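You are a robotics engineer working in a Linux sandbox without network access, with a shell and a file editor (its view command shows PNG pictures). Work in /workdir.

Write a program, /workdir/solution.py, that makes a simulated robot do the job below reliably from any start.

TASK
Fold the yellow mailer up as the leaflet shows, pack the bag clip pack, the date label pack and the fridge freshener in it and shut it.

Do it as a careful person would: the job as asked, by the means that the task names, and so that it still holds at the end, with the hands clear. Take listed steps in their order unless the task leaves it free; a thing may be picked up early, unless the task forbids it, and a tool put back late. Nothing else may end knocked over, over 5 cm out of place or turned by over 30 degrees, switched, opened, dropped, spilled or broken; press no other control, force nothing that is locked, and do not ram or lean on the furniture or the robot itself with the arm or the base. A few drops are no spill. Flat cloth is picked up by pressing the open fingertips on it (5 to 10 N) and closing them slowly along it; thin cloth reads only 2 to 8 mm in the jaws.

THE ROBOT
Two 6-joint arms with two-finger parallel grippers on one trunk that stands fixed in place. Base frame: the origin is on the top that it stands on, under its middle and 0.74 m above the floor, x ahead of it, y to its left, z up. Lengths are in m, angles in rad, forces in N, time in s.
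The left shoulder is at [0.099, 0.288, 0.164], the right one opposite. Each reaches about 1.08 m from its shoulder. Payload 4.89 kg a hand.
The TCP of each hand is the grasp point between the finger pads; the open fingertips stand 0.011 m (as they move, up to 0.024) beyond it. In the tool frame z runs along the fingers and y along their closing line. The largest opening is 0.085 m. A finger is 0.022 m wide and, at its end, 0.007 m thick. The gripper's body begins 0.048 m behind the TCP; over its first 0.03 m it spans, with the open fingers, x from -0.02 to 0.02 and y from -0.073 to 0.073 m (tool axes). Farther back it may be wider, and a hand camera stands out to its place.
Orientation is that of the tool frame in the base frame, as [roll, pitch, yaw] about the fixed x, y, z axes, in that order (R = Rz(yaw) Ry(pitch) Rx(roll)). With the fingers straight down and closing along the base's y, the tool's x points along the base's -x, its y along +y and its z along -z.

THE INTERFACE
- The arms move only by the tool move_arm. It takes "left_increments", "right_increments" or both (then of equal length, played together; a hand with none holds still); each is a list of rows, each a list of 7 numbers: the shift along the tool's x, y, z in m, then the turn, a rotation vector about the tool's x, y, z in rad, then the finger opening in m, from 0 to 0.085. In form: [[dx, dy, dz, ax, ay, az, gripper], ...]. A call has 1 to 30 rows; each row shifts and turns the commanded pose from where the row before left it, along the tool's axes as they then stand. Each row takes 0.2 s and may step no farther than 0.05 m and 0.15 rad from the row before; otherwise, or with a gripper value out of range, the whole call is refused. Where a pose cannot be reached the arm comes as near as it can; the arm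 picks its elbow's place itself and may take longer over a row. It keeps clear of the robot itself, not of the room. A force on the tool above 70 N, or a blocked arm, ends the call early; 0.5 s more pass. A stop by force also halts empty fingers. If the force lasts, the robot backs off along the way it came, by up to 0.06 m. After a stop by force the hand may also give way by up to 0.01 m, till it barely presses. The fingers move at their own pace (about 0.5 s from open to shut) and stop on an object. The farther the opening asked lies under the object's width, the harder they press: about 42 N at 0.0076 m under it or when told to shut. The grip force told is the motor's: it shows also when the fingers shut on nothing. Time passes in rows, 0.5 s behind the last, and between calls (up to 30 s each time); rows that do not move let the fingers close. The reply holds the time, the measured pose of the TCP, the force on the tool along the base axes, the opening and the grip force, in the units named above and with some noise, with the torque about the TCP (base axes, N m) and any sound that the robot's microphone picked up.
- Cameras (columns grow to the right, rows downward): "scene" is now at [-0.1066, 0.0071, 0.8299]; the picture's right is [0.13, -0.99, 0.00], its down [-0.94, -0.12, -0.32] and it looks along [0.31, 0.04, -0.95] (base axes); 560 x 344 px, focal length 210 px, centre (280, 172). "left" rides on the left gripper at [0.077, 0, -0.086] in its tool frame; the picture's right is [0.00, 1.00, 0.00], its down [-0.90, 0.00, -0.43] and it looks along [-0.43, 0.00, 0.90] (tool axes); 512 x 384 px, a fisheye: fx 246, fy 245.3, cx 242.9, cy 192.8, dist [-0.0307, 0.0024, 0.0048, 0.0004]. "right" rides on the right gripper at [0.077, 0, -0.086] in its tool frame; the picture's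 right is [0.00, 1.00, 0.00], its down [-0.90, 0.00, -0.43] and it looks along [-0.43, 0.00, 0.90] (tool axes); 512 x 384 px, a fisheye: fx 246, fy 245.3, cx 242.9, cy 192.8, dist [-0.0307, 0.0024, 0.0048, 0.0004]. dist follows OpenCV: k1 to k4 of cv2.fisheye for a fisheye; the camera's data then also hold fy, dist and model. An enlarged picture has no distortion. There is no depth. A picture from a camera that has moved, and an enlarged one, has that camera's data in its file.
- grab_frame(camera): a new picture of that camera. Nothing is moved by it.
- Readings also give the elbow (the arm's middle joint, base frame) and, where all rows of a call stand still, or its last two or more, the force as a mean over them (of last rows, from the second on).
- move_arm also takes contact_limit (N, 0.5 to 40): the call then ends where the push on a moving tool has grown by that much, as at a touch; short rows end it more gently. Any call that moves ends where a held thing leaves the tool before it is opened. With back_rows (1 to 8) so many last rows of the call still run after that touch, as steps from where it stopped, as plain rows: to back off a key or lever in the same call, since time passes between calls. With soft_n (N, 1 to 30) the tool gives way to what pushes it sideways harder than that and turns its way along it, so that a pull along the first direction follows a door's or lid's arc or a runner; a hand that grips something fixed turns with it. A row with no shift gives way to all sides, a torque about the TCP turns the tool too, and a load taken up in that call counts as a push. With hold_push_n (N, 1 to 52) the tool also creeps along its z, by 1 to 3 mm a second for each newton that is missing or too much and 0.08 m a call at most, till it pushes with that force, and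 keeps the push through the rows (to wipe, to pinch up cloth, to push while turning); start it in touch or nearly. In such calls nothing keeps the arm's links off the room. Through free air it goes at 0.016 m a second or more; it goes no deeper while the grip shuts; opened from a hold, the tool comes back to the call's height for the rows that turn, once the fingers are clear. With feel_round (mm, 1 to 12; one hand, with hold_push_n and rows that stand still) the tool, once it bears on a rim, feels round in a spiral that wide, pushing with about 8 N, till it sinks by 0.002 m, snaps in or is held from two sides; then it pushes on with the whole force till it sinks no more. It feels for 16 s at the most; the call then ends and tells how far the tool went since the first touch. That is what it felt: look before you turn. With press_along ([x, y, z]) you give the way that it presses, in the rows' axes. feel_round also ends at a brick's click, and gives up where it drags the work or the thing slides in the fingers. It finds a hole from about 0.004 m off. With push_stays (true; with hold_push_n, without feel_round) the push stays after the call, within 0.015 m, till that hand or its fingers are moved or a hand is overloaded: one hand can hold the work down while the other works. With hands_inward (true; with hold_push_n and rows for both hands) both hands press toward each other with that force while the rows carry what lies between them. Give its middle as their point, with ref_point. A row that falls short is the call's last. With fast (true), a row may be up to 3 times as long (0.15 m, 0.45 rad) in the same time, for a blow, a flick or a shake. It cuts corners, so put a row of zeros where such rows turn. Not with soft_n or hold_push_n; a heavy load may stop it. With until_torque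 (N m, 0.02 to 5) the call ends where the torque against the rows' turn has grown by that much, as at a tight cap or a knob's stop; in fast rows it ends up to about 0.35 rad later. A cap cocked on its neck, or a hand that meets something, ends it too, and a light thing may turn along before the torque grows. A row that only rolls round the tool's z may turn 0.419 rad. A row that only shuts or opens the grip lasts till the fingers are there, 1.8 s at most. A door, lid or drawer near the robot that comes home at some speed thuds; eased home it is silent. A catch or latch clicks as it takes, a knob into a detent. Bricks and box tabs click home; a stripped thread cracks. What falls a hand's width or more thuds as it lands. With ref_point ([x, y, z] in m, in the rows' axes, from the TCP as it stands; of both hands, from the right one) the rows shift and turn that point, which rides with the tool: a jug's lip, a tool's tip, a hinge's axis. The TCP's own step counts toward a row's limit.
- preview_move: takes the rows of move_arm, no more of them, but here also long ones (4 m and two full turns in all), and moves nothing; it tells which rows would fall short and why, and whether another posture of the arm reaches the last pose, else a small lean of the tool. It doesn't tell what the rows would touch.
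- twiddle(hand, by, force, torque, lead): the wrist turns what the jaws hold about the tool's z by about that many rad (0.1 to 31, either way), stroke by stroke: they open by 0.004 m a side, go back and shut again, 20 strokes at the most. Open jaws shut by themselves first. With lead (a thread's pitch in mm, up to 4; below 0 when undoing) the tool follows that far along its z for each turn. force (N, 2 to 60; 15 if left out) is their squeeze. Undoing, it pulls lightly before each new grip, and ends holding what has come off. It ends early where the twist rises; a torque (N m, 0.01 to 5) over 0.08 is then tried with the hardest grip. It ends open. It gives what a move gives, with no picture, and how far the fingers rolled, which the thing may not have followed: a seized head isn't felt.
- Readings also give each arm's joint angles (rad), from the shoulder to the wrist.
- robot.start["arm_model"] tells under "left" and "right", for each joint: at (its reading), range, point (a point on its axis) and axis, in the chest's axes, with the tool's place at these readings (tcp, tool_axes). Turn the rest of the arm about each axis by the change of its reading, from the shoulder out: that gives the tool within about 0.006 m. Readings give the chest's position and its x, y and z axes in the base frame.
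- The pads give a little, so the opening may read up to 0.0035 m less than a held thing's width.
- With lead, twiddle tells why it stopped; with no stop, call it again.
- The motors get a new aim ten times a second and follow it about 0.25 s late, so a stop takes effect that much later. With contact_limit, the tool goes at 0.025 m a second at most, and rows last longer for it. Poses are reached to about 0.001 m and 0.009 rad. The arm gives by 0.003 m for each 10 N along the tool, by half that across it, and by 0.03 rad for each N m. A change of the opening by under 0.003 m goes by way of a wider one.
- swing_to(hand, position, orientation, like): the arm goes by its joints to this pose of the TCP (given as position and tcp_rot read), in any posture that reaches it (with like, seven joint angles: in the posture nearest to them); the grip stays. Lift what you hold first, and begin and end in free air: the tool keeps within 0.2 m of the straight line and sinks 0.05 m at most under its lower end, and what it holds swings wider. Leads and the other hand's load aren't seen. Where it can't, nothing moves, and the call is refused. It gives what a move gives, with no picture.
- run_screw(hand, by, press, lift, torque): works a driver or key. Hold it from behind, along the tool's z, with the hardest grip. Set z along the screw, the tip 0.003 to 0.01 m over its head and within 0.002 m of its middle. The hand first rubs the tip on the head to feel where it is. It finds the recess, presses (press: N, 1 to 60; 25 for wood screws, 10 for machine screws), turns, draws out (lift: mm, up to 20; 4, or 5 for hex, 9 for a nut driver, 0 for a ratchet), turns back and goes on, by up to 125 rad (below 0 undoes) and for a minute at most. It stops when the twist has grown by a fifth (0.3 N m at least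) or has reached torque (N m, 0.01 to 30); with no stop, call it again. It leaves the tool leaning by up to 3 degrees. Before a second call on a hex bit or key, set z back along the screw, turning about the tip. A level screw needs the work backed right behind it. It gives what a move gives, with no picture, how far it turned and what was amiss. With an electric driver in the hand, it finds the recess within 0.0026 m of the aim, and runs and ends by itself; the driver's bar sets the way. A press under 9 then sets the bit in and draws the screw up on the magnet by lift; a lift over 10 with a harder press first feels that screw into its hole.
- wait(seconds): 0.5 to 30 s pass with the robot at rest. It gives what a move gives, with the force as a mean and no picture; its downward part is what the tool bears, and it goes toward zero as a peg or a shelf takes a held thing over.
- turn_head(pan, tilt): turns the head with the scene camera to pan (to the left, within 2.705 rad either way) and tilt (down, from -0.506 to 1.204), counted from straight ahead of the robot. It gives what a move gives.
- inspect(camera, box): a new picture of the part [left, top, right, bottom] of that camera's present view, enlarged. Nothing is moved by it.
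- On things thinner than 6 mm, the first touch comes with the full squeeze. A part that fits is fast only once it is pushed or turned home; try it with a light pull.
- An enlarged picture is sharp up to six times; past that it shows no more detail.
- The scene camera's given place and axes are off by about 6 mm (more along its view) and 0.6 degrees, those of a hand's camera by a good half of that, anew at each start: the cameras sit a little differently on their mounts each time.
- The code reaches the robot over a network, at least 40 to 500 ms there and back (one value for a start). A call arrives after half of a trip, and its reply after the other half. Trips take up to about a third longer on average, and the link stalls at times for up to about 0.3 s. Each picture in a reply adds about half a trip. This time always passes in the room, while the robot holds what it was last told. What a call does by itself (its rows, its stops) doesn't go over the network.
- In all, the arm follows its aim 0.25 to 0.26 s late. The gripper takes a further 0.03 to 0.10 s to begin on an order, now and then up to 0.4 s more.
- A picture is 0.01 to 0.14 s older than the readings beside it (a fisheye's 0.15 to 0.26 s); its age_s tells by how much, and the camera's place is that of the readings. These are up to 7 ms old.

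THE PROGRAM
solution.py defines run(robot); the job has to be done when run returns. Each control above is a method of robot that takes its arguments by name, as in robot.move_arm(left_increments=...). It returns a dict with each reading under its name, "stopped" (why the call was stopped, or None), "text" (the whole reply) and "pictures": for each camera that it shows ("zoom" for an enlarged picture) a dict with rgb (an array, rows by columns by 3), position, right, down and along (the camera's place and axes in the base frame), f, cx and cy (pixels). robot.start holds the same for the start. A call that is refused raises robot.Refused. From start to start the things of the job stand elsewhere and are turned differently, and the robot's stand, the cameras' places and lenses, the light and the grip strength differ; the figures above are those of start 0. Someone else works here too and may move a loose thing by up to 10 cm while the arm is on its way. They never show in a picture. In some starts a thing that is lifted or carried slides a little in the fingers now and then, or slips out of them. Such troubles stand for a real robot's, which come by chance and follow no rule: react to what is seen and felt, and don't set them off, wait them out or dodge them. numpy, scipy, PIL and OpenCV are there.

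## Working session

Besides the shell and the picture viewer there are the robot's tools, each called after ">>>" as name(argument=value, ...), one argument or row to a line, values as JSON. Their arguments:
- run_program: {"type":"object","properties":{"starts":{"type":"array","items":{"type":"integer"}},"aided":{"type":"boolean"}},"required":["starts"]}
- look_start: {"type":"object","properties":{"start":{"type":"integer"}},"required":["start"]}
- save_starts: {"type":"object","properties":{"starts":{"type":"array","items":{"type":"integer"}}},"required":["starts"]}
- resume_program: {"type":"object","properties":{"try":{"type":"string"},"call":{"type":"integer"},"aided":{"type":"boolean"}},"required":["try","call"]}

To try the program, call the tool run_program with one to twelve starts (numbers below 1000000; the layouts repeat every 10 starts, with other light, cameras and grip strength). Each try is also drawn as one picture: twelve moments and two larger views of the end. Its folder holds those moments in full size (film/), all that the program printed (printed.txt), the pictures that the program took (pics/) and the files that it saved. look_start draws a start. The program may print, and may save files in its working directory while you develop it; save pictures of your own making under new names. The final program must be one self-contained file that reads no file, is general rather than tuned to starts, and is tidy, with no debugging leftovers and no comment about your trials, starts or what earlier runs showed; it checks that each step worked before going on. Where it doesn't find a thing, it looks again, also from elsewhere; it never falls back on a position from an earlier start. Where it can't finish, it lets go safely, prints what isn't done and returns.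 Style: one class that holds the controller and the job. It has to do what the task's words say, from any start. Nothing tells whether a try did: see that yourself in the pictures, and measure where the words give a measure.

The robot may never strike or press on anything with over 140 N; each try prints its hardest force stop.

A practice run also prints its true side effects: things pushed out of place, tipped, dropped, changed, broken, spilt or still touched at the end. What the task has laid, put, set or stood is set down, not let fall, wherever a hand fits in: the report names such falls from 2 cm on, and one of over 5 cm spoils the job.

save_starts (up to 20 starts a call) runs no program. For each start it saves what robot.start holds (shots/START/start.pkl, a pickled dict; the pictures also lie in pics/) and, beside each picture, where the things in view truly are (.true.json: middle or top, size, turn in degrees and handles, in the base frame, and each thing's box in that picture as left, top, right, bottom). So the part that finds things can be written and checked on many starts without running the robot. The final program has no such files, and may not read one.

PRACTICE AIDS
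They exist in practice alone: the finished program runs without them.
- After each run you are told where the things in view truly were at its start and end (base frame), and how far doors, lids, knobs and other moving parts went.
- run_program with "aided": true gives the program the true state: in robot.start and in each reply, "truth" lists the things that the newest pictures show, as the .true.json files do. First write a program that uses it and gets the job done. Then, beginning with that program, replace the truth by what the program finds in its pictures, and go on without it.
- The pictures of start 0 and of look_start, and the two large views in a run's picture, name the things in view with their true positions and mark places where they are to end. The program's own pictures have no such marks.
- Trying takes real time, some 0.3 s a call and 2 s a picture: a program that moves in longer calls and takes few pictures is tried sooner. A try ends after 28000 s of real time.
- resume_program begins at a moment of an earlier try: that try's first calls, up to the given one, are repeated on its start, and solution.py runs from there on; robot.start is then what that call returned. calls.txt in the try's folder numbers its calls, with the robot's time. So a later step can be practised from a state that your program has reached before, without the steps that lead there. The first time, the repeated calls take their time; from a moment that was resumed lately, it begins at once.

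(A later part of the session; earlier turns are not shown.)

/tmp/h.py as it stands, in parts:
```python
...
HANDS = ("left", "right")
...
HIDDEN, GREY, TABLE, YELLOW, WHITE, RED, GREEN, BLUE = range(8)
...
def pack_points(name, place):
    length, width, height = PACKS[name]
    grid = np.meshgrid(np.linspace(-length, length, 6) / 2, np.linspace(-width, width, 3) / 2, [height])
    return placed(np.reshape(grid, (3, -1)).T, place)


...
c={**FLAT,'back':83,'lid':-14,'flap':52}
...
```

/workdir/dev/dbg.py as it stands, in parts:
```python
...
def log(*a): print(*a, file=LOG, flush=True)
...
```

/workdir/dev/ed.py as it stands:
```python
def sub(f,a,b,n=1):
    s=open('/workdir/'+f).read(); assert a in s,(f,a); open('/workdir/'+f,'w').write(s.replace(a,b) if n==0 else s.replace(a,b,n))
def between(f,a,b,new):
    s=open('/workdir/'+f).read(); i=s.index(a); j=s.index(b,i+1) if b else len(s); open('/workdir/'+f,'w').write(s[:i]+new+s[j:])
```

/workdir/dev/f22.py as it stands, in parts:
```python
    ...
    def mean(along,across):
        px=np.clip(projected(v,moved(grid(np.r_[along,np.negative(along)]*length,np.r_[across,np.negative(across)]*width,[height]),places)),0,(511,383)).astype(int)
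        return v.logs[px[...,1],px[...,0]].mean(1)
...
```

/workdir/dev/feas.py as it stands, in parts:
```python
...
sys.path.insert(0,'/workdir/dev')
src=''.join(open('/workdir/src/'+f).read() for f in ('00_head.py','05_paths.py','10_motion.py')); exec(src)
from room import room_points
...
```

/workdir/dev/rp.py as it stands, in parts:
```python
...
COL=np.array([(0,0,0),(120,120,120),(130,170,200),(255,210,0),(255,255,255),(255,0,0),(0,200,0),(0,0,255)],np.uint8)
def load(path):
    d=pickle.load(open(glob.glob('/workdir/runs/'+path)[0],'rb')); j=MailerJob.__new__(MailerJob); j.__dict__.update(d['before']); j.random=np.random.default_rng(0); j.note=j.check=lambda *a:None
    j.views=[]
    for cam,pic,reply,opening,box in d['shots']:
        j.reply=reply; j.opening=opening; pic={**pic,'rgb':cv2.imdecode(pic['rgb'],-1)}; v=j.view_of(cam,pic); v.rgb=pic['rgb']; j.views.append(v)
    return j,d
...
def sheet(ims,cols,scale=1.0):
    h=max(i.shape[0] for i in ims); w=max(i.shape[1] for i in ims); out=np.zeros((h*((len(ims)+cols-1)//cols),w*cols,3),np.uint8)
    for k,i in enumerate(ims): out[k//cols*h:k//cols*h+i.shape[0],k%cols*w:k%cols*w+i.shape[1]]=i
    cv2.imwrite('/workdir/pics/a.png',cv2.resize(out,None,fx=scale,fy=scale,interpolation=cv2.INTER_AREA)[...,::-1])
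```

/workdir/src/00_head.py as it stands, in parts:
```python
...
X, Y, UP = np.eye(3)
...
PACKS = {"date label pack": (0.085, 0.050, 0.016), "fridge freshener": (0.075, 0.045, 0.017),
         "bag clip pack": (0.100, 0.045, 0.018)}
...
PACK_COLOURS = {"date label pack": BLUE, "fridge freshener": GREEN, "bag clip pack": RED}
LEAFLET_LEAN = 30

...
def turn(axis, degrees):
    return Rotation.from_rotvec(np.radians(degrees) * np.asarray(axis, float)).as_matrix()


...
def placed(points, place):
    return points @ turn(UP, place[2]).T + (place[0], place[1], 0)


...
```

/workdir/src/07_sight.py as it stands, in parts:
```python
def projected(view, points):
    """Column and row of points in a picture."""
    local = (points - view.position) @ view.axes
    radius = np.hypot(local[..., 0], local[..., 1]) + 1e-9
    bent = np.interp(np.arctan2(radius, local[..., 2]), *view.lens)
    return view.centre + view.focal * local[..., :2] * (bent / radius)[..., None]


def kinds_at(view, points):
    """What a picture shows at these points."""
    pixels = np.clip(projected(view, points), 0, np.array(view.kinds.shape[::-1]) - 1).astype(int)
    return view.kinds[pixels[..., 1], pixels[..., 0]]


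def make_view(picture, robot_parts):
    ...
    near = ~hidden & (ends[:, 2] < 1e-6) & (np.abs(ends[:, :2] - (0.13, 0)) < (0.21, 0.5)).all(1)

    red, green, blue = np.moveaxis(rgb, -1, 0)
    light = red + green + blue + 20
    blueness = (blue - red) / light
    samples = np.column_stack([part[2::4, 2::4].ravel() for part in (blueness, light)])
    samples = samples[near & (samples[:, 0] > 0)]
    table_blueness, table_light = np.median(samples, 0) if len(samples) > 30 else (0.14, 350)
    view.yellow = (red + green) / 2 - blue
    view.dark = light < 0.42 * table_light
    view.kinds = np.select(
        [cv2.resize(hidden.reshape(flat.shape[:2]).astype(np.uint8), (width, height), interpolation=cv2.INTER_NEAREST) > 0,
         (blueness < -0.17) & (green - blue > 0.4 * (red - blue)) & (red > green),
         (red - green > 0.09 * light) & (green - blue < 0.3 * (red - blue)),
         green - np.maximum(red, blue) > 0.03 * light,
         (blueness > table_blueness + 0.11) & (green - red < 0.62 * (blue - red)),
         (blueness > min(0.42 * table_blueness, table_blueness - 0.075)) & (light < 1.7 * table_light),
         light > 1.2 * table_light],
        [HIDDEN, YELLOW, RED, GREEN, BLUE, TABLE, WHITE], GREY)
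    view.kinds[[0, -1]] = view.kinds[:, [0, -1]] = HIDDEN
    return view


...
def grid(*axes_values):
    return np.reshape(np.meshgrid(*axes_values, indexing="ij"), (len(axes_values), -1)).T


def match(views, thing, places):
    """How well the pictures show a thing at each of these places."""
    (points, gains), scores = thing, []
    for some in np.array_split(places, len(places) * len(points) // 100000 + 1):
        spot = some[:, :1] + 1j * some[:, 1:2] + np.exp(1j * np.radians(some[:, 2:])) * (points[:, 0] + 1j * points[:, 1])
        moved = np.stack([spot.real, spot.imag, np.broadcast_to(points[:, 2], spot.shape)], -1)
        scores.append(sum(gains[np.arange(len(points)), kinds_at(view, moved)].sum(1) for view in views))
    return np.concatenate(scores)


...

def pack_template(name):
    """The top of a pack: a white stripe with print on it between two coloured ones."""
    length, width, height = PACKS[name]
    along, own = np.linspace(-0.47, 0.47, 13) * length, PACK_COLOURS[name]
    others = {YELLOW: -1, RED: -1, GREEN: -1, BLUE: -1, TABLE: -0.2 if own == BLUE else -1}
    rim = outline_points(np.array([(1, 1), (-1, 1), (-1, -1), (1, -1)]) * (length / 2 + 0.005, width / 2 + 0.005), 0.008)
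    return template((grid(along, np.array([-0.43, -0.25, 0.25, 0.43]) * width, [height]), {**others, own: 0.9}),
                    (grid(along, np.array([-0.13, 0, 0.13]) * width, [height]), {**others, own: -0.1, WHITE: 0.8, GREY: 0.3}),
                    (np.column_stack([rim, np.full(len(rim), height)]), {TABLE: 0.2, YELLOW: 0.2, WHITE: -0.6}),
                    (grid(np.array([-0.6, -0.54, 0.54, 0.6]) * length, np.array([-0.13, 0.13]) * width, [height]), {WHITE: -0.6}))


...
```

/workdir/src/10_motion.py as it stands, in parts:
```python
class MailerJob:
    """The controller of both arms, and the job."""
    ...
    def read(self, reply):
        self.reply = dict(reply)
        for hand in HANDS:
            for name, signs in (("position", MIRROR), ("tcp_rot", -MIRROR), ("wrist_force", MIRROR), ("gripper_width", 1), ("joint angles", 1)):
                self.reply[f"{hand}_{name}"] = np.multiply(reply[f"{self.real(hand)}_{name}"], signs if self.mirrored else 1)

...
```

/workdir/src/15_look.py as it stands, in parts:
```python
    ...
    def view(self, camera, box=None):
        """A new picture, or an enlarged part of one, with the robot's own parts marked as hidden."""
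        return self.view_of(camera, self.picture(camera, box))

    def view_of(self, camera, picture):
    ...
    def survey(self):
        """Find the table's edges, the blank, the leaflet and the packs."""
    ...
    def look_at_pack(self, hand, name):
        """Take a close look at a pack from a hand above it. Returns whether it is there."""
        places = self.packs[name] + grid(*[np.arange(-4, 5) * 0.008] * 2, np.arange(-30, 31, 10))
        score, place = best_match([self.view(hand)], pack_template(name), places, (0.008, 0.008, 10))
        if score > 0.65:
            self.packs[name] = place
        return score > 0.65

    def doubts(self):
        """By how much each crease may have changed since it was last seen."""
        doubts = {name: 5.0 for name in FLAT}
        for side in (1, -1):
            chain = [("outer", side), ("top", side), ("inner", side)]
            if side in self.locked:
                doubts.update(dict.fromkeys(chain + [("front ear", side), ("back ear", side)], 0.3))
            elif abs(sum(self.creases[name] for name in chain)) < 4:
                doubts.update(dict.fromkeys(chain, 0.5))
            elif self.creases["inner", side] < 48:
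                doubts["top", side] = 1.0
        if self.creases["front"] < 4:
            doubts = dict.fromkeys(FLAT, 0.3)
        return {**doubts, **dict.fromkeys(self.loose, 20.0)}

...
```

```bash
cd /workdir && cat dev/f20.py dev/ed.py && cat > dev/e1.py <<'EOF'
from ed import *
f='07_sight.py'
sub(f,'''    view.yellow = (red + green) / 2 - blue
''','''    view.logs = np.log(rgb + 25)
    view.yellow = (red + green) / 2 - blue
''')
sub(f,'''def kinds_at(view, points):
    """What a picture shows at these points."""
    pixels = np.clip(projected(view, points), 0, np.array(view.kinds.shape[::-1]) - 1).astype(int)
    return view.kinds[pixels[..., 1], pixels[..., 0]]
''','''def pixels_at(view, points):
    pixels = np.clip(projected(view, points), 0, np.array(view.kinds.shape[::-1]) - 1).astype(int)
    return pixels[..., 1], pixels[..., 0]


def kinds_at(view, points):
    """What a picture shows at these points."""
    return view.kinds[pixels_at(view, points)]
''')
between(f,'def match(views, thing, places):','def pack_template','''def at_places(points, places):
    spot = places[:, :1] + 1j * places[:, 1:2] + np.exp(1j * np.radians(places[:, 2:])) * (points[:, 0] + 1j * points[:, 1])
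    return np.stack([spot.real, spot.imag, np.broadcast_to(points[:, 2], spot.shape)], -1)


def match(views, thing, places):
    """How well the pictures show a thing at each of these places."""
    (points, gains), scores = thing, []
    for some in np.array_split(places, len(places) * len(points) // 100000 + 1):
        moved = at_places(points, some)
        scores.append(sum(gains[np.arange(len(points)), kinds_at(view, moved)].sum(1) for view in views))
    return np.concatenate(scores)


def match_closely(view, name, places):
    """How well a picture from near by shows a pack at each of these places, mostly by contrasts, which hold in any light."""
    length, width, height = PACKS[name]

    def colour(along, across):
        points = grid(np.outer(along, (length, -length)).ravel(), np.outer(across, (width, -width)).ravel(), [height])
        return view.logs[pixels_at(view, at_places(points, places))].mean(1)

    stripes, band, beside = (colour([0.07, 0.2, 0.33, 0.46], across) for across in ([0.24, 0.45], [0.15], [0.56, 0.62]))
    ends, beyond = (colour(along, [0.04, 0.13]) for along in ([0.43, 0.48], [0.52, 0.57]))
    return ((band - stripes + 0.7 * (ends - beyond)).mean(1) + (stripes - (band + beside) / 2) @ PACK_TINTS[name]
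            + KC * match([view], pack_template(name), places))


def best_match(views, thing, places, step, rate=match):
    """The score and the place at which a thing fits best, refined from the best of places that are step apart."""
    found = []
    for place in places[np.argsort(-rate(views, thing, places))[:4]]:
        for share in (0.5, 0.25, 0.12, 0.06):
            around = place + grid(*[np.arange(-2, 3)] * 3) * step * share
            scores = rate(views, thing, around)
            place = around[scores >= scores.max() - 1e-9].mean(0)
        found.append((scores.max(), place))
    return max(found, key=lambda each: each[0], default=(0.0, None))


''')
sub('00_head.py','''LEAFLET_LEAN = 30''','''PACK_TINTS = {"date label pack": (-1, 0, 1), "fridge freshener": (-0.8, 1.3, -0.5), "bag clip pack": (0.5, -0.25, -0.25)}
LEAFLET_LEAN = 30''')
EOF
cp -r src /tmp/src_bak_0720 && (cd dev && python3 e1.py) && cat > dev/f23.py <<'EOF'
exec(open('dev/rp.py').read())
D=pickle.load(open('/tmp/packs.pkl','rb'))
KC=float(sys.argv[1]); res=[]
G2=grid(*[np.arange(-7, 8) * 0.004] * 2, np.arange(-28, 31, 7))
for f,n,prior,true,v in D:
    if np.linalg.norm((prior-true)[:2])>.04: continue
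    v.logs=np.log(cv2.GaussianBlur(v.rgb.astype(np.float32),(0,0),.7)+25)
    def err(p): e=placed((p-true)[None]*(1,1,0),(0,0,-true[2]))[0]; return [e[0]*1000,e[1]*1000,(p[2]-true[2]+90)%180-90]
    s,p=best_match(v,n,prior+G2,(.004,.004,7),match_closely)
    off=turn(UP,true[2])@(0,.085,0); sa,pa=max((best_match(v,n,true+k*off+G2,(.004,.004,7),match_closely) for k in(1,-1)),key=lambda x:x[0])
    res.append((f,n,*err(p),s,sa))
for n in PACKS:
    r=np.array([x[2:] for x in res if x[1]==n]); r[:,:3]=np.abs(r[:,:3]); print(n,len(r),'e | s | absent'); print(np.percentile(r,[0,5,50,90,100],axis=0).round(2))
for x in res:
    if abs(x[2])>7 or abs(x[3])>4 or abs(x[4])>6: print(x[0][5:30],x[1][:3],np.round(x[2:],1))
EOF
(python3 dev/f23.py 0.5 > /tmp/o1 2>&1 & python3 dev/f23.py 1.0 > /tmp/o2 2>&1; wait); cat /tmp/o1 /tmp/o2
```

```text
exec(open('dev/rp.py').read())
import os
out=[]; seen={}
for f in sorted(glob.glob('runs/*/looks/*look_at_pack*'))[::-1]:
    run=f.split('/')[1]; d=pickle.load(open(f,'rb')); n=d['args'][1]
    if n not in d['truth'] or n not in d['before']['packs']: continue
    key=(run.split('_')[1],n,tuple(np.round(d['before']['packs'][n][:2]/.03)))
    if seen.setdefault(key,0)>=1: continue
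    seen[key]+=1
    j,d=load(f[5:]); v=j.views[0]; T=d['truth'][n]
    out.append((f,n,j.packs[n],np.array([*T['centre'][:2],T['yaw']]),v))
pickle.dump(out,open('/tmp/packs.pkl','wb')); print(len(out))
def sub(f,a,b,n=1):
    s=open('/workdir/'+f).read(); assert a in s,(f,a); open('/workdir/'+f,'w').write(s.replace(a,b) if n==0 else s.replace(a,b,n))
def between(f,a,b,new):
    s=open('/workdir/'+f).read(); i=s.index(a); j=s.index(b,i+1) if b else len(s); open('/workdir/'+f,'w').write(s[:i]+new+s[j:])
python3.13: can't open file '/workdir/dev/f23.py': [Errno 2] No such file or directory
python3.13: can't open file '/workdir/dev/f23.py': [Errno 2] No such file or directoryTraceback (most recent call last):
  File "/workdir/dev/e1.py", line 3, in <module>
    sub(f,'''    view.yellow = (red + green) / 2 - blue
    ~~~^^^^^^^^^^^^^^^^^^^^^^^^^^^^^^^^^^^^^^^^^^^^^^^^
    ''','''    view.logs = np.log(rgb + 25)
    ^^^^^^^^^^^^^^^^^^^^^^^^^^^^^^^^^^^^^^^
        view.yellow = (red + green) / 2 - blue
        ^^^^^^^^^^^^^^^^^^^^^^^^^^^^^^^^^^^^^^
    ''')
    ^^^^
  File "/workdir/dev/ed.py", line 2, in sub
    s=open('/workdir/'+f).read(); assert a in s,(f,a); open('/workdir/'+f,'w').write(s.replace(a,b) if n==0 else s.replace(a,b,n))
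      ~~~~^^^^^^^^^^^^^^^
FileNotFoundError: [Errno 2] No such file or directory: '/workdir/07_sight.py'
```

```bash
cd /workdir && sed -i "s#f='07_sight.py'#f='src/07_sight.py'#; s#sub('00_head.py'#sub('src/00_head.py'#" dev/e1.py && (cd dev && python3 e1.py) && cat > dev/f23.py <<'EOF'
exec(open('dev/rp.py').read())
D=pickle.load(open('/tmp/packs.pkl','rb'))
KC=float(sys.argv[1]); res=[]
G2=grid(*[np.arange(-7, 8) * 0.004] * 2, np.arange(-28, 31, 7))
for f,n,prior,true,v in D:
    if np.linalg.norm((prior-true)[:2])>.04: continue
    v.logs=np.log(cv2.GaussianBlur(v.rgb.astype(np.float32),(0,0),.7)+25)
    def err(p): e=placed((p-true)[None]*(1,1,0),(0,0,-true[2]))[0]; return [e[0]*1000,e[1]*1000,(p[2]-true[2]+90)%180-90]
    s,p=best_match(v,n,prior+G2,(.004,.004,7),match_closely)
    off=turn(UP,true[2])@(0,.085,0); sa,pa=max((best_match(v,n,true+k*off+G2,(.004,.004,7),match_closely) for k in(1,-1)),key=lambda x:x[0])
    res.append((f,n,*err(p),s,sa))
for n in PACKS:
    r=np.array([x[2:] for x in res if x[1]==n]); r[:,:3]=np.abs(r[:,:3]); print(n,len(r),'e | s | absent'); print(np.percentile(r,[0,5,50,90,100],axis=0).round(2))
for x in res:
    if abs(x[2])>7 or abs(x[3])>4 or abs(x[4])>6: print(x[0][5:30],x[1][:3],np.round(x[2:],1))
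EOF
(python3 dev/f23.py 0.4 > /tmp/o1 2>&1 & python3 dev/f23.py 1.0 > /tmp/o2 2>&1; wait); cat /tmp/o1 /tmp/o2
```

```text
date label pack 61 e | s | absent
[[0.   0.   0.   1.19 0.15]
 [0.04 0.   0.05 1.68 0.21]
 [1.02 1.11 0.45 2.38 0.32]
 [4.38 3.33 0.88 2.74 0.47]
 [6.08 5.93 1.84 2.86 0.69]]
fridge freshener 46 e | s | absent
[[ 0.04  0.    0.    1.45 -0.25]
 [ 0.08  0.21  0.    1.63 -0.14]
 [ 1.03  1.07  0.3   2.27  0.18]
 [ 3.9   2.43  1.19  2.62  0.58]
 [ 7.42  5.05  2.74  2.7   0.76]]
bag clip pack 58 e | s | absent
[[ 0.    0.09  0.03  1.   -0.2 ]
 [ 0.2   0.22  0.1   1.55 -0.1 ]
 [ 0.95  1.08  0.42  2.27  0.24]
 [ 3.88  3.88  0.71  2.46  0.49]
 [ 9.7   5.51  1.28  2.64  0.82]]
076_start34/looks/004_loo dat [ 3.7  5.9 -0.1  1.7  0.5]
076_start34/looks/002_loo bag [-9.7 -0.1  0.3  2.1  0.4]
066_start29/looks/005_loo bag [3.9 5.5 0.1 1.1 0.2]
066_start28/looks/005_loo dat [ 1.  -5.7 -0.8  2.5  0.3]
066_start28/looks/003_loo dat [-1.6  5.2  0.1  2.5  0.4]
066_start25/looks/003_loo fri [-5.1  4.1 -1.2  2.   0.5]
066_start23/looks/004_loo bag [ 3.7 -4.5 -0.2  2.2  0.3]
066_start23/looks/003_loo bag [ 3.9 -4.5 -0.2  2.3  0.2]
066_start22/looks/004_loo fri [-7.4  1.4 -0.4  1.6  0.2]
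065_start19/looks/011_loo fri [-2.1 -4.6  0.3  2.3 -0. ]
065_start19/looks/007_loo bag [-3.6 -4.2 -0.7  2.1 -0. ]
065_start19/looks/006_loo bag [ 0.6 -4.6 -0.5  1.2  0.2]
065_start19/looks/005_loo bag [-0.2 -4.6 -0.5  1.   0.3]
065_start19/looks/004_loo dat [-2.1 -4.2  0.3  2.3  0.3]
064_start6/looks/009_look fri [ 0.5 -5.1  0.2  2.7  0.1]
date label pack 61 e | s | absent
[[0.04 0.   0.   1.4  0.06]
 [0.11 0.   0.   2.1  0.13]
 [1.02 1.11 0.43 3.2  0.31]
 [4.6  3.68 1.33 3.75 0.5 ]
 [6.08 5.66 2.22 3.84 0.73]]
fridge freshener 46 e | s | absent
[[ 0.    0.    0.    1.77 -0.69]
 [ 0.07  0.23  0.02  2.03 -0.5 ]
 [ 1.03  1.19  0.4   3.18  0.15]
 [ 4.43  2.48  1.25  3.64  0.64]
 [ 7.5   4.57  2.67  3.71  1.13]]
bag clip pack 58 e | s | absent
[[ 0.06  0.    0.    1.42 -0.72]
 [ 0.19  0.12  0.07  2.18 -0.59]
 [ 1.07  1.17  0.37  3.22  0.08]
 [ 3.92  3.83  0.96  3.51  0.54]
 [ 9.77  5.51  2.17  3.72  1.04]]
076_start34/looks/004_loo dat [ 4.   5.6 -0.1  2.2  0.7]
076_start34/looks/002_loo bag [-9.8  0.1 -0.2  3.   0.5]
066_start29/looks/005_loo bag [3.9 5.5 1.4 1.5 0.1]
066_start28/looks/005_loo dat [ 0.9 -4.9 -0.8  3.4  0.4]
066_start28/looks/003_loo dat [-1.   5.7  0.   3.5  0.4]
066_start26/looks/002_loo dat [-1.1  4.1 -0.4  3.3  0.4]
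066_start25/looks/003_loo fri [-5.1  4.1 -1.2  3.   0.5]
066_start23/looks/004_loo bag [ 3.8 -4.2 -0.2  3.1  0.1]
066_start23/looks/003_loo bag [ 4.3 -4.1  0.2  3.1  0. ]
066_start22/looks/004_loo fri [-7.5  1.2 -0.4  2.3  0. ]
065_start19/looks/011_loo fri [-2.1 -4.6  0.3  3.3 -0.2]
065_start19/looks/007_loo bag [-2.3 -4.8 -1.6  3.  -0.5]
065_start19/looks/006_loo bag [ 0.6 -4.6 -0.5  1.6  0.1]
065_start19/looks/005_loo bag [ 0.1 -5.3  0.5  1.4  0.2]
064_start6/looks/009_look fri [ 0.8 -4.4  0.2  3.7 -0.4]
```

```bash
cd /workdir && cat > dev/e1.py <<'EOF'
from ed import *
sub('src/07_sight.py','KC * match','0.4 * match')
between('src/15_look.py','''        places = self.packs[name] + grid(*[np.arange(-4, 5) * 0.008]''','    def doubts','''        places = self.packs[name] + grid(*[np.arange(-8, 9) * 0.004] * 2, np.arange(-28, 29, 7))
        score, place = best_match(self.view(hand), name, places, (0.004, 0.004, 7), match_closely)
        if score > 0.9:
            self.packs[name] = place
        return score > 0.9

''')
EOF
(cd dev && python3 e1.py); for s in 30 31 32 33 34 35 36 37 38 39; do echo $s $(grep -h '  spot' runs/076_start$s/log.txt | sed -E "s/array\([^)]*\), //g; s/np.float64//g; s/[][(),']//g" | cut -c7- | head -8 | tr '\n' '|'); done; cat src/40_sides.py
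```

```text
30 10 dat 3.2 bag 3.1| 15 dat 4.8 fri 1.1 bag 4.0| 5 dat 3.2| 10 dat 5.0| 15 dat 7.0 fri 1.4| 20 dat 10.8| 25 dat 12.9| 5 bag 2.1|
31 10 dat 2.3 fri 3.8 bag 3.8|
32 10 dat 3.1 bag 9.1| 15 dat 5.2 fri 5.2 bag 13.0|
33 10 dat 4.3 fri 5.7 bag 2.3|
34 10 bag 10.3| 15 dat 2.4 bag 15.9| 20 dat 4.9 bag 22.2| 25 dat 7.3 fri 3.3 bag 27.6| 5 fri 2.4 bag 5.5| 5 fri 1.1 bag 5.3|
35 10 dat 6.9 fri 2.9| 15 dat 10.2 fri 8.0 bag 3.9| 5 dat 2.9| 10 dat 6.0| 15 dat 9.3 fri 5.9 bag 4.4|
36 10 dat 5.6 fri 4.5 bag 8.1|
37 10 dat 4.6 bag 10.7| 15 dat 7.9 fri 1.7 bag 16.7| 5 fri 2.2 bag 2.9| 5 fri 2.2 bag 2.8| 5 fri 2.2 bag 2.8| 5 fri 2.2 bag 2.8| 5 fri 2.2 bag 2.8| 5 fri 2.2 bag 2.9|
38 10 dat 3.9 fri 3.1 bag 10.0| 5 dat 4.4 fri 2.2 bag 6.8|
39 10 dat 2.8 bag 3.4| 15 dat 3.3 fri 2.6 bag 6.5| 5 bag 4.0| 10 dat 1.2 bag 4.0| 15 dat 2.1 fri 2.2 bag 7.2| 5 bag 3.2| 10 dat 1.4 bag 3.2| 15 dat 2.3 fri 1.9 bag 6.5|

    # ---- Moving the box by one of its walls ----

    def box_room(self, hand, grip, route):
        """The room that an arm has while it leads the box along a route with this grip."""
        here, rooms = self.place, []
        for self.place in route:
            pose = self.at(*grip)
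            room = self.room_for(hand, [pose], self.arm(OTHER[hand], self.rest_poses(OTHER[hand])[0]))
            if room > -1:
                room = min(room, point_gap(tuple(part[:9] for part in self.arm(hand, pose)), self.obstacles()))
            rooms.append(room)
        self.place = here
        return min(rooms)

    def squeeze(self, hand, thickness):
        """Shut the fingers, all in one go so that they press with their whole force, on a wall this thick."""
        self.go(hand, self.shifted(hand, 0, 0.0))
        if not -0.0022 < self.reply[hand + "_gripper_width"] - thickness < 0.002:
            raise Failed("the fingers missed the wall")

    def pinch_front(self, hand, grip, look=False):
        """Take the front wall between the fingers from above, which stands it upright."""
        tip, tool, _ = self.at(grip[0] - 0.012 * Y, grip[1])
        self.travel(hand, (tip + 0.055 * UP, tool, 0.05))
        if look:
            self.confirm()
        self.go(hand, *[(tip + height * UP, tool, 0.05) for height in (0.04, 0.025, 0.01, 0)], self.at(*grip, 0.035))
        self.squeeze(hand, CARD)
        self.creases["front"] = 82

    def lead(self, hand, grip, goal):
        """Slide the box, held by a wall, to another place."""
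        poses = []
        for self.place in route_between(self.place, goal):
            poses.append(self.at(*grip[:2]))
        self.go(hand, *poses, poses[-1])

    def unpinch(self, hand):
        self.go(hand, self.shifted(hand, 0, 0.035))
        self.go(hand, self.shifted(hand, 0.065 * UP), step=0.025)

    def shift_box(self, goal):
        route = route_between(self.place, goal)
        grips = [(hand, (np.array([x, -HALF_Y, 0.045]), axes(-UP, camera)))
                 for hand in HANDS for x in (0.05, -0.05) for camera in (X, -X)]
        hand, grip = max(grips, key=lambda each: self.box_room(*each, route[[0, len(route) // 2, -1]]))
        self.draw_back()
        self.make_way(hand)
        self.pinch_front(hand, grip, look=True)
        self.lead(hand, grip, goal)
        self.unpinch(hand)

    def bring_to(self, goal, slack=0.012):
        """Get the mailer to a place, by whatever part of it can be held by now."""
        self.place[2] = goal[2] + (self.place[2] - goal[2] + 180) % 360 - 180
        if np.abs((self.place - goal) / (slack, slack, 400 * slack)).max() < 1:
            return
        if self.creases["front"] > 55:
            self.shift_box(goal)
        else:
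            self.draw_back()
            return self.slide_blank()
        self.locate()

    # ---- Ears and side walls ----

    def side_hold(self, side):
        """For the first side the other hand presses the floor down; for the second, the first side."""
        return self.on_top(np.array([-0.055, 0, CARD]), leaning(-Y, 4, -Y), 0.05) if side > 0 else self.hold_rim(1)

    def fold_ear(self, side, end):
        hand, wall = HANDS[side > 0], "back" if end > 0 else "front"
        path = [self.at(*pose) for pose in ear_path(side, end, self.creases[wall], 156)]
        self.hold_and_approach(OTHER[hand], self.side_hold(side), self.backed(path[0], 0.04))
        self.loose = (ear := (wall + " ear", side),)
        self.go(hand, *path, path[-1], step=0.014)
        self.check("ear", hand)
        self.go(hand, *path[-3:12:-2], path[12], self.backed(path[12], 0.09), step=0.02)
        self.creases[ear] = 80
        self.locate()
        self.expect(self.creases[ear] > 74, "an ear does not stay in")

    def scoop_side(self, side):
        self.loose = (("outer", side), ("inner", side))
        self.scoop(HANDS[side > 0], self.side_hold(side), np.array([side * 0.18, 0, 0]), side * X, SIDE_END - 0.18, 50, (-Y,))
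        self.creases["inner", side] = 15
        self.locate()

    def raise_side(self, side):
        """Stand the inner wall up, pinch it, and lift the outer wall by it."""
        hand, out, hinge = HANDS[side > 0], side * X, np.array([side * 0.18, 0, 0])
        start, length = self.free_edge(("inner", side), SIDE_END * out, hinge, out)
        tool, outward = leaning(out, 10, -Y), turn(UP, self.place[2]) @ out
        overlap = min(0.016, self.under_edge(hinge, out, start, length, tool))
        first = self.at(*pad_on_edge(hinge, out, start, length, tool, 0.06, overlap))
        self.hold_and_approach(OTHER[hand], self.side_hold(side), self.backed((first[0] + 0.008 * outward, *first[1:]), 0.04))
        self.loose = (("outer", side), ("inner", side))
        self.go(hand, *[self.backed((first[0] + 0.008 * outward, *first[1:]), back) for back in (0.008, 0)])
        self.lean_on(hand, outward, 5, 0.025)
        off = self.aim[hand][0] - first[0]
        poses = [self.at(*pad_on_edge(hinge, out, angle, length, tool, 0.06, np.interp(angle, (45, 80), (overlap, 0.03))))
                 for angle in start + (80 - start) * np.linspace(0, 1, 20)[1:] ** 1.3]

        def pinched(angle, lean, opening=0.0):
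            a, tool = np.radians(angle), leaning(out, lean, -Y)
            crease = HALF_X * out + (WALL_TOP - HALF_X + 0.003) * (np.cos(a) * out + np.sin(a) * UP) + CARD / 2 * UP
            return self.at(crease - 0.043 * tool[:, 2], tool, opening)

        self.go(hand, *[(tip + off, *rest) for tip, *rest in poses], pinched(0, 10, 0.04), pinched(0, 10, 0.03))
        self.check("standing", hand)
        self.squeeze(hand, CARD)
        self.go(hand, *[pinched(angle, np.interp(angle, (0, 75), (10, -12))) for angle in range(5, 76, 5)], step=0.012)
        self.check("up", hand)
        self.go(hand, pinched(60, 0), pinched(45, 10))
        self.go(hand, self.shifted(hand, 0, 0.06))
        self.go(hand, self.backed(self.shifted(hand, 0.015 * outward), 0.05))
        self.creases.update({("outer", side): 36, ("inner", side): 29})
        self.locate()
        self.expect(self.creases["outer", side] > 22, "a side wall has not come up")

    def roll_side(self, side):
        """Stand a side wall up and roll its inner wall over till it nearly meets the ears."""
        hand, start = HANDS[side > 0], self.creases["outer", side]
        path = [self.at(*pose) for pose in (reroll_path(side, start - 5) if self.creases["inner", side] > 48 else roll_path(side, start - 10))]
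        self.hold_and_approach(OTHER[hand], self.side_hold(side), self.backed(path[0], 0.05))
        self.loose = (("outer", side), ("inner", side))
        self.go(hand, *path[:-5], step=0.012)
        self.go(hand, *path[-5:], path[-1], step=0.006)
        self.check("rolled", hand)
        self.creases.update({("outer", side): 88, ("top", side): 16, ("inner", side): 108, ("front ear", side): 90, ("back ear", side): 90})

    def hold_back_wall(self, other=None):
        """From the left, pinch the back wall and its open ear, which stands the wall upright. other: where the right hand waits."""
        tip, tool = np.array([-0.091, HALF_Y, 0.028]), leaning(-X, 55, -X)
        wide = self.at(tip + 0.014 * Y, tool, 0.065)
        if other:
            self.approach({"left": self.backed(wide, 0.085), "right": other})
            self.confirm()
        else:
            self.travel("left", self.backed(wide, 0.085))
        self.go("left", wide, self.at(tip, tool, 0.04), step=0.02)
        self.squeeze("left", CARD)
        self.creases["back"] = 88

    @staticmethod
    def side_grip(side, lean, height):
        return np.array([side * 0.0995, 0, height]), turn(X, lean) @ axes(-UP, -Y)

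    def lock_side(self, side):
        """Pinch the rolled wall flat, then slide down it till the palm presses its top and the tabs click home."""
        hand = HANDS[side > 0]
        tip, tool = self.side_grip(side, 18, 0.036)
        self.go(hand, self.at(tip - side * 0.0135 * X + 0.006 * UP, tool, 0.042), self.at(tip - side * 0.0065 * X, tool, 0.036), step=0.006)
        clicks = self.clicks
        for lean in (18, 10, 24):
            self.go(hand, self.shifted(hand, 0, 0.0))
            self.go(hand, self.at(tip, tool))
            self.check("shut", hand)
            self.go(hand, self.at(tip, tool, 0.014))
            self.go(hand, self.at(*self.side_grip(side, lean, 0.016), 0.014), step=0.006)
            self.go(hand, self.shifted(hand, 0, DOUBLE_WALL - 0.001))
            for _ in range(9):
                if self.clicks >= clicks + 2 or self.force(hand)[2] > 42:
                    break
                self.go(hand, *[self.shifted(hand, -0.0035 * UP)] * 2)
            self.check("pressed", hand)
            self.go(hand, self.shifted(hand, 0.003 * UP), self.shifted(hand, 0.006 * UP, 0.016))
            self.go(hand, self.at(tip, tool, 0.016), step=0.008)
            if self.clicks >= clicks + 2:
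                break
        self.go(hand, self.shifted(hand, 0, 0.045))
        self.go(hand, self.backed(self.shifted(hand, 0), 0.07), step=0.025)
        self.draw_back()
        self.creases.update({("outer", side): 90, ("top", side): 79, ("inner", side): 101, "front": 83, "back": 83})
        self.loose = (("outer", side),)
        self.locate()
        if self.creases["outer", side] < 82:
            self.creases.update({("top", side): 42, ("inner", side): 72})
            raise Failed("the tabs of a side wall did not click home")
        self.creases["outer", side] = 90
        self.locked.append(side)

    def bend_lid_back(self):
        """With the back wall held, bend the lid back a little, out of the way of the hands."""
        self.bring_to(FOR_RIGHT, 0.02)
        hinge, tool = np.array([0.02, HALF_Y, WALL]), leaning(-Y, 30, -Y)
        start = min(52, 150 - self.creases["back"] - self.creases["lid"])
        path = [self.at(on_panel(hinge, -Y, angle, 0.085, tool), tool) for angle in np.linspace(start, 131, 8)]
        self.hold_back_wall(self.backed(path[0], 0.06))
        self.loose = ("lid", "flap")
        self.go("right", *path, path[-1], step=0.02)
        self.check("lid back", "right")
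        self.go("right", *path[-2:1:-1])
        self.draw_back()
        self.creases.update(back=83, lid=-15)
        self.locate()
        self.expect(self.creases["back"] + self.creases["lid"] < 78, "the lid does not stay back")

    def side_wall(self, side):
        """Ears in, outer wall up, inner wall rolled in till its tabs click."""
        self.bring_to(FOR_RIGHT if side > 0 else FOR_LEFT)
        for end, ear in ((1, "back ear"), (-1, "front ear")):
            if self.creases[ear, side] < 74:
                self.fold_ear(side, end)
        if self.creases["outer", side] < 22:
            if self.edge_height(("inner", side), SIDE_END * side * X) < 0.012:
                self.scoop_side(side)
            self.raise_side(side)
        self.roll_side(side)
        if side > 0:
            # The wall's top only clears the ears while front and back wall stand upright; later the first side sees to that.
            self.release("left", 0.1)
            self.pinch_front("left", (np.array([-0.04, -HALF_Y, 0.045]), axes(-UP, -X)))
            self.unpinch("left")
            self.hold_back_wall()
        self.lock_side(side)
```

```bash
cd /workdir && ls runs/076_start30/looks | grep -v "locate\|confirm" | tr '\n' ' '; grep -h "  spot\|RETRY\|LOOK.*pack\|PARK\|MARK" runs/076_start30/log.txt | cut -c1-190 | head -50
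```

```text
002_look_at_pack.pkl 003_look_at_pack.pkl 018_calibrate.pkl 051_look_at_pack.pkl 053_find_packs.pkl 055_look_at_pack.pkl 056_find_packs.pkl 057_look_at_pack.pkl 058_look_at_pack.pkl 059_look_at_pack.pkl 060_look_at_pack.pkl #### MARK 0 survey () clock 0.0
  spot 10 [('dat', array([ 0.052,  0.178, 74.1  ]), np.float64(3.2)), ('bag', array([0.233, 0.283, 5.7  ]), np.float64(3.1))]
  spot 15 [('dat', array([ 0.051,  0.178, 75.9  ]), np.float64(4.8)), ('fri', array([ 0.195, -0.423, 35.55 ]), np.float64(1.1)), ('bag', array([0.228, 0.281, 3.75 ]), np.float64(4.0))]
#### MARK 1 lay_out () clock 36.8
PARK date label pack ('left', (1, -15, 0), array([-0.135,  0.18 ,  0.   ]))
PARK bag clip pack ('left', (-1, 30, 0), array([0.315, 0.555, 0.   ]))
  LOOK 2 look_at_pack clock 69.9 pics 1 cpu 0 dat [-0.2  2.8  2.1]
PARK bag clip pack ('left', (-1, 30, 0), array([0.315, 0.555, 0.   ]))
  LOOK 3 look_at_pack clock 97.3 pics 1 cpu 0 bag [-1.4 -0.2 -1.5]
#### MARK 2 front_wall () clock 256.9
  note RETRY the card lies too flat for a finger to get under it ['front_wall', 'fold_front', 'under_edge']
  note RETRY the card lies too flat for a finger to get under it ['front_wall', 'fold_front', 'under_edge']
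#### MARK 3 back_wall () clock 351.7
#### MARK 4 side_wall (1,) clock 400.9
#### MARK 5 bend_lid_back () clock 584.0
#### MARK 6 side_wall (-1,) clock 604.7
#### MARK 7 pack_in ('date label pack',) clock 748.9
  LOOK 51 look_at_pack clock 775.0 pics 1 cpu 0 dat [-0.2  0.8  0.2]
  note RETRY the date label pack has slipped out ['pack_in', 'expect']
  spot 5 [('dat', array([  0.015,   0.12 , 105.   ]), np.float64(3.2))]
  spot 10 [('dat', array([  0.015,   0.119, 104.1  ]), np.float64(5.0))]
  spot 15 [('dat', array([  0.015,   0.12 , 104.1  ]), np.float64(7.0)), ('fri', array([ 0.199, -0.425, 33.6  ]), np.float64(1.4))]
  spot 20 [('dat', array([  0.015,   0.12 , 104.1  ]), np.float64(10.8))]
  spot 25 [('dat', array([  0.015,   0.12 , 104.1  ]), np.float64(12.9))]
  LOOK 53 find_packs clock 829.8 pics 30 cpu 11 dat [ 0.3  1.  -0.9] fri NOT FOUND bag NOT FOUND
  note RETRY a pack is lost ['pack_in', 'find_packs', 'record', 'find_packs']
  LOOK 55 look_at_pack clock 853.7 pics 1 cpu 0 dat [-0.7  1.  -0.5]
#### MARK 8 pack_in ('fridge freshener',) clock 872.1
  spot 5 [('bag', array([0.312, 0.547, 4.65 ]), np.float64(2.1))]
  spot 10 [('bag', array([0.311, 0.547, 5.55 ]), np.float64(2.1))]
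  spot 15 [('fri', array([ 0.197, -0.426, 33.75 ]), np.float64(1.7)), ('bag', array([0.316, 0.541, 8.4  ]), np.float64(2.3))]
  LOOK 56 find_packs clock 888.1 pics 18 cpu 4 share 0.70 fri [2.4 0.  0.8] bag [  0.  -13.3   8.4]
PARK fridge freshener None
  LOOK 57 look_at_pack clock 897.7 pics 1 cpu 0 fri [ 4.   5.5 -1.8]
  LOOK 58 look_at_pack clock 905.8 pics 1 cpu 0 fri [3.  4.  0.5]
PARK drag fridge freshener [ 0.1974 -0.426  33.75  ] [ 0.311 -0.547 33.45 ]
  LOOK 59 look_at_pack clock 909.5 pics 1 cpu 0 fri [ 2.  -1.  -0.2]
#### MARK 9 pack_in ('bag clip pack',) clock 930.8
  LOOK 60 look_at_pack clock 943.3 pics 1 cpu 0 share 0.72 bag [-2.  -0.3 -0.1]
#### MARK 10 shut () clock 963.2
```

```bash
cd /workdir && cat > dev/f24.py <<'EOF'
exec(open('dev/rp.py').read())
j,d=load(sys.argv[1]); ims=[]
for n in sys.argv[2:]:
    n=[k for k in PACKS if k.startswith(n)][0]
    T=d['truth'][n]; p=np.array([*T['centre'][:2],T['yaw']]); P=pack_points(n,p)
    for k,v in enumerate(j.views):
        hid=(kinds_at(v,P)==HIDDEN).mean()
        if hid>.7: continue
        px=projected(v,P); c=px.mean(0).astype(int); r=int(np.abs(px-c).max()*1.5)+4
        s0,_=best_match([v],pack_template(n),p[None],(.008,.008,5)); s1,_=best_match(v,n,p[None],(.008,.008,5),match_closely)
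        print(n[:3],k,v.camera,'hid %.1f size %d old %.2f new %.2f'%(hid,r,s0,s1))
        def crop(im): im=np.pad(im,((200,200),(200,200),(0,0))); return cv2.resize(im[c[1]+200-r:c[1]+200+r,c[0]+200-r:c[0]+200+r],(100,100),interpolation=cv2.INTER_NEAREST)
        ims.append(np.vstack([crop(v.rgb),crop(COL[v.kinds])]))
sheet(ims,12)
EOF
python3 dev/f24.py '076_start30/looks/053*' fri bag
```

```text
fri 5 right hid 0.0 size 37 old 0.36 new 1.09
fri 11 right hid 0.0 size 37 old 0.30 new 1.17
fri 16 left hid 0.0 size 21 old 1.09 new 1.00
fri 17 right hid 0.3 size 34 old 0.15 new 1.05
fri 18 scene hid 0.0 size 19 old -1.04 new 0.04
fri 19 scene hid 0.0 size 30 old -0.77 new 0.30
fri 20 scene hid 0.0 size 30 old -0.75 new 0.32
fri 24 scene hid 0.0 size 19 old -1.00 new 0.09
fri 25 scene hid 0.0 size 30 old -0.74 new 0.38
fri 26 scene hid 0.0 size 30 old -0.73 new 0.37
bag 6 scene hid 0.0 size 20 old -0.22 new 0.36
bag 8 scene hid 0.0 size 30 old 0.11 new 0.66
bag 9 scene hid 0.0 size 30 old 0.05 new 0.68
bag 10 left hid 0.0 size 41 old 1.17 new 0.94
bag 12 scene hid 0.0 size 20 old -0.15 new 0.39
bag 14 scene hid 0.0 size 30 old 0.13 new 0.68
bag 15 scene hid 0.0 size 30 old 0.16 new 0.67
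bag 22 left hid 0.0 size 42 old 0.68 new 0.95
bag 24 scene hid 0.1 size 20 old -0.36 new 0.33
bag 26 scene hid 0.2 size 30 old 0.05 new 0.68
bag 27 scene hid 0.2 size 30 old 0.20 new 0.68
bag 28 left hid 0.6 size 36 old 0.69 new 0.60
```

View /workdir/pics/a.png

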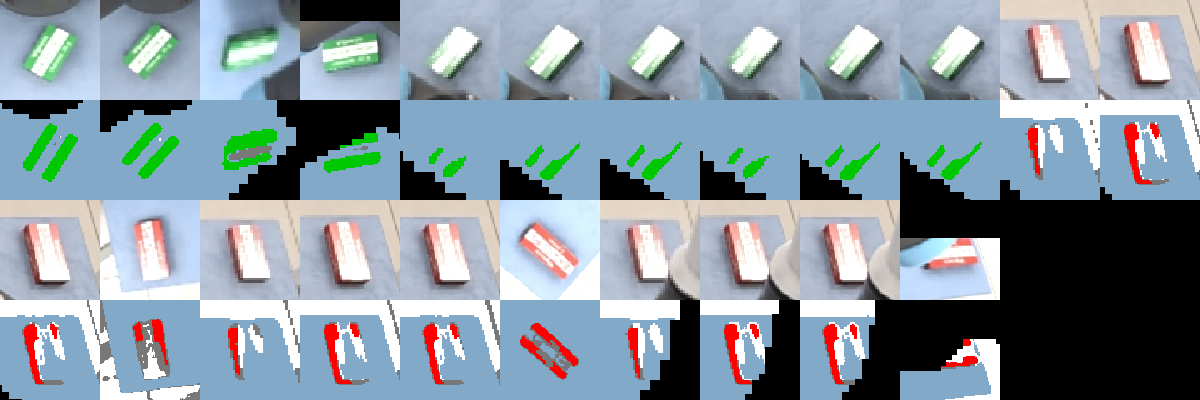

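```bash
cd /workdir && cat > dev/e1.py <<'EOF'
from ed import *
sub('src/07_sight.py','(light < 1.7 * table_light),\n         light > 1.2 * table_light],','(light < min(1.7 * table_light, 0.35 * table_light + 510)),\n         light > min(1.2 * table_light, 700)],')
EOF
(cd dev && python3 e1.py); ls runs/*/survey.pkl | wc -l; ls runs/*/looks/*find_packs* | wc -l; ls runs/*/survey.pkl | sed 's/.*start//; s/\/.*//' | sort -n | uniq | tr '\n' ' '; cat > dev/f25.py <<'EOF'
exec(open('dev/rp.py').read())
import os,time
def views_of(shots,mirrored=False):
    j=MailerJob.__new__(MailerJob); j.mounts={c:np.zeros(6) for c in ('scene',*HANDS)}; out=[]
    for cam,pic,reply,opening,box in shots:
        j.reply=reply; j.opening=opening; pic={**pic,'rgb':cv2.imdecode(pic['rgb'],-1)}; v=j.view_of(cam,pic); v.rgb=pic['rgb']; v.box=box; out.append(v)
    return out
files={}
for f in sorted(glob.glob('runs/*/survey.pkl')): files[f.split('start')[1].split('/')[0]]=f
for k,f in files.items():
    d=pickle.load(open(f,'rb')); print(f,len(d['shots']),[ (s[0][0]+('z' if s[4] else '')) for s in d['shots']][:14],[n[:3] for n in PACKS if n in d['truth']]) if int(k)%7==0 else 0
EOF
python3 dev/f25.py
```

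```text
30
176
3 6 10 11 12 14 15 17 18 19 20 21 22 23 24 25 26 27 28 29 30 31 32 33 34 35 36 37 38 39 runs/065_start14/survey.pkl 18 ['s', 'sz', 'sz', 'sz', 'l', 'r', 's', 'sz', 'sz', 'sz', 'l', 'r', 's', 'sz'] ['dat', 'fri', 'bag']
runs/066_start21/survey.pkl 18 ['s', 'sz', 'sz', 'sz', 'l', 'r', 's', 'sz', 'sz', 'sz', 'l', 'r', 's', 'sz'] ['dat', 'fri', 'bag']
runs/066_start28/survey.pkl 12 ['s', 'sz', 'sz', 'sz', 'l', 'r', 's', 'sz', 'sz', 'sz', 'l', 'r'] ['dat', 'fri', 'bag']
runs/076_start35/survey.pkl 18 ['s', 'sz', 'sz', 'sz', 'l', 'r', 's', 'sz', 'sz', 'sz', 'l', 'r', 's', 'sz'] ['dat', 'fri', 'bag']
```

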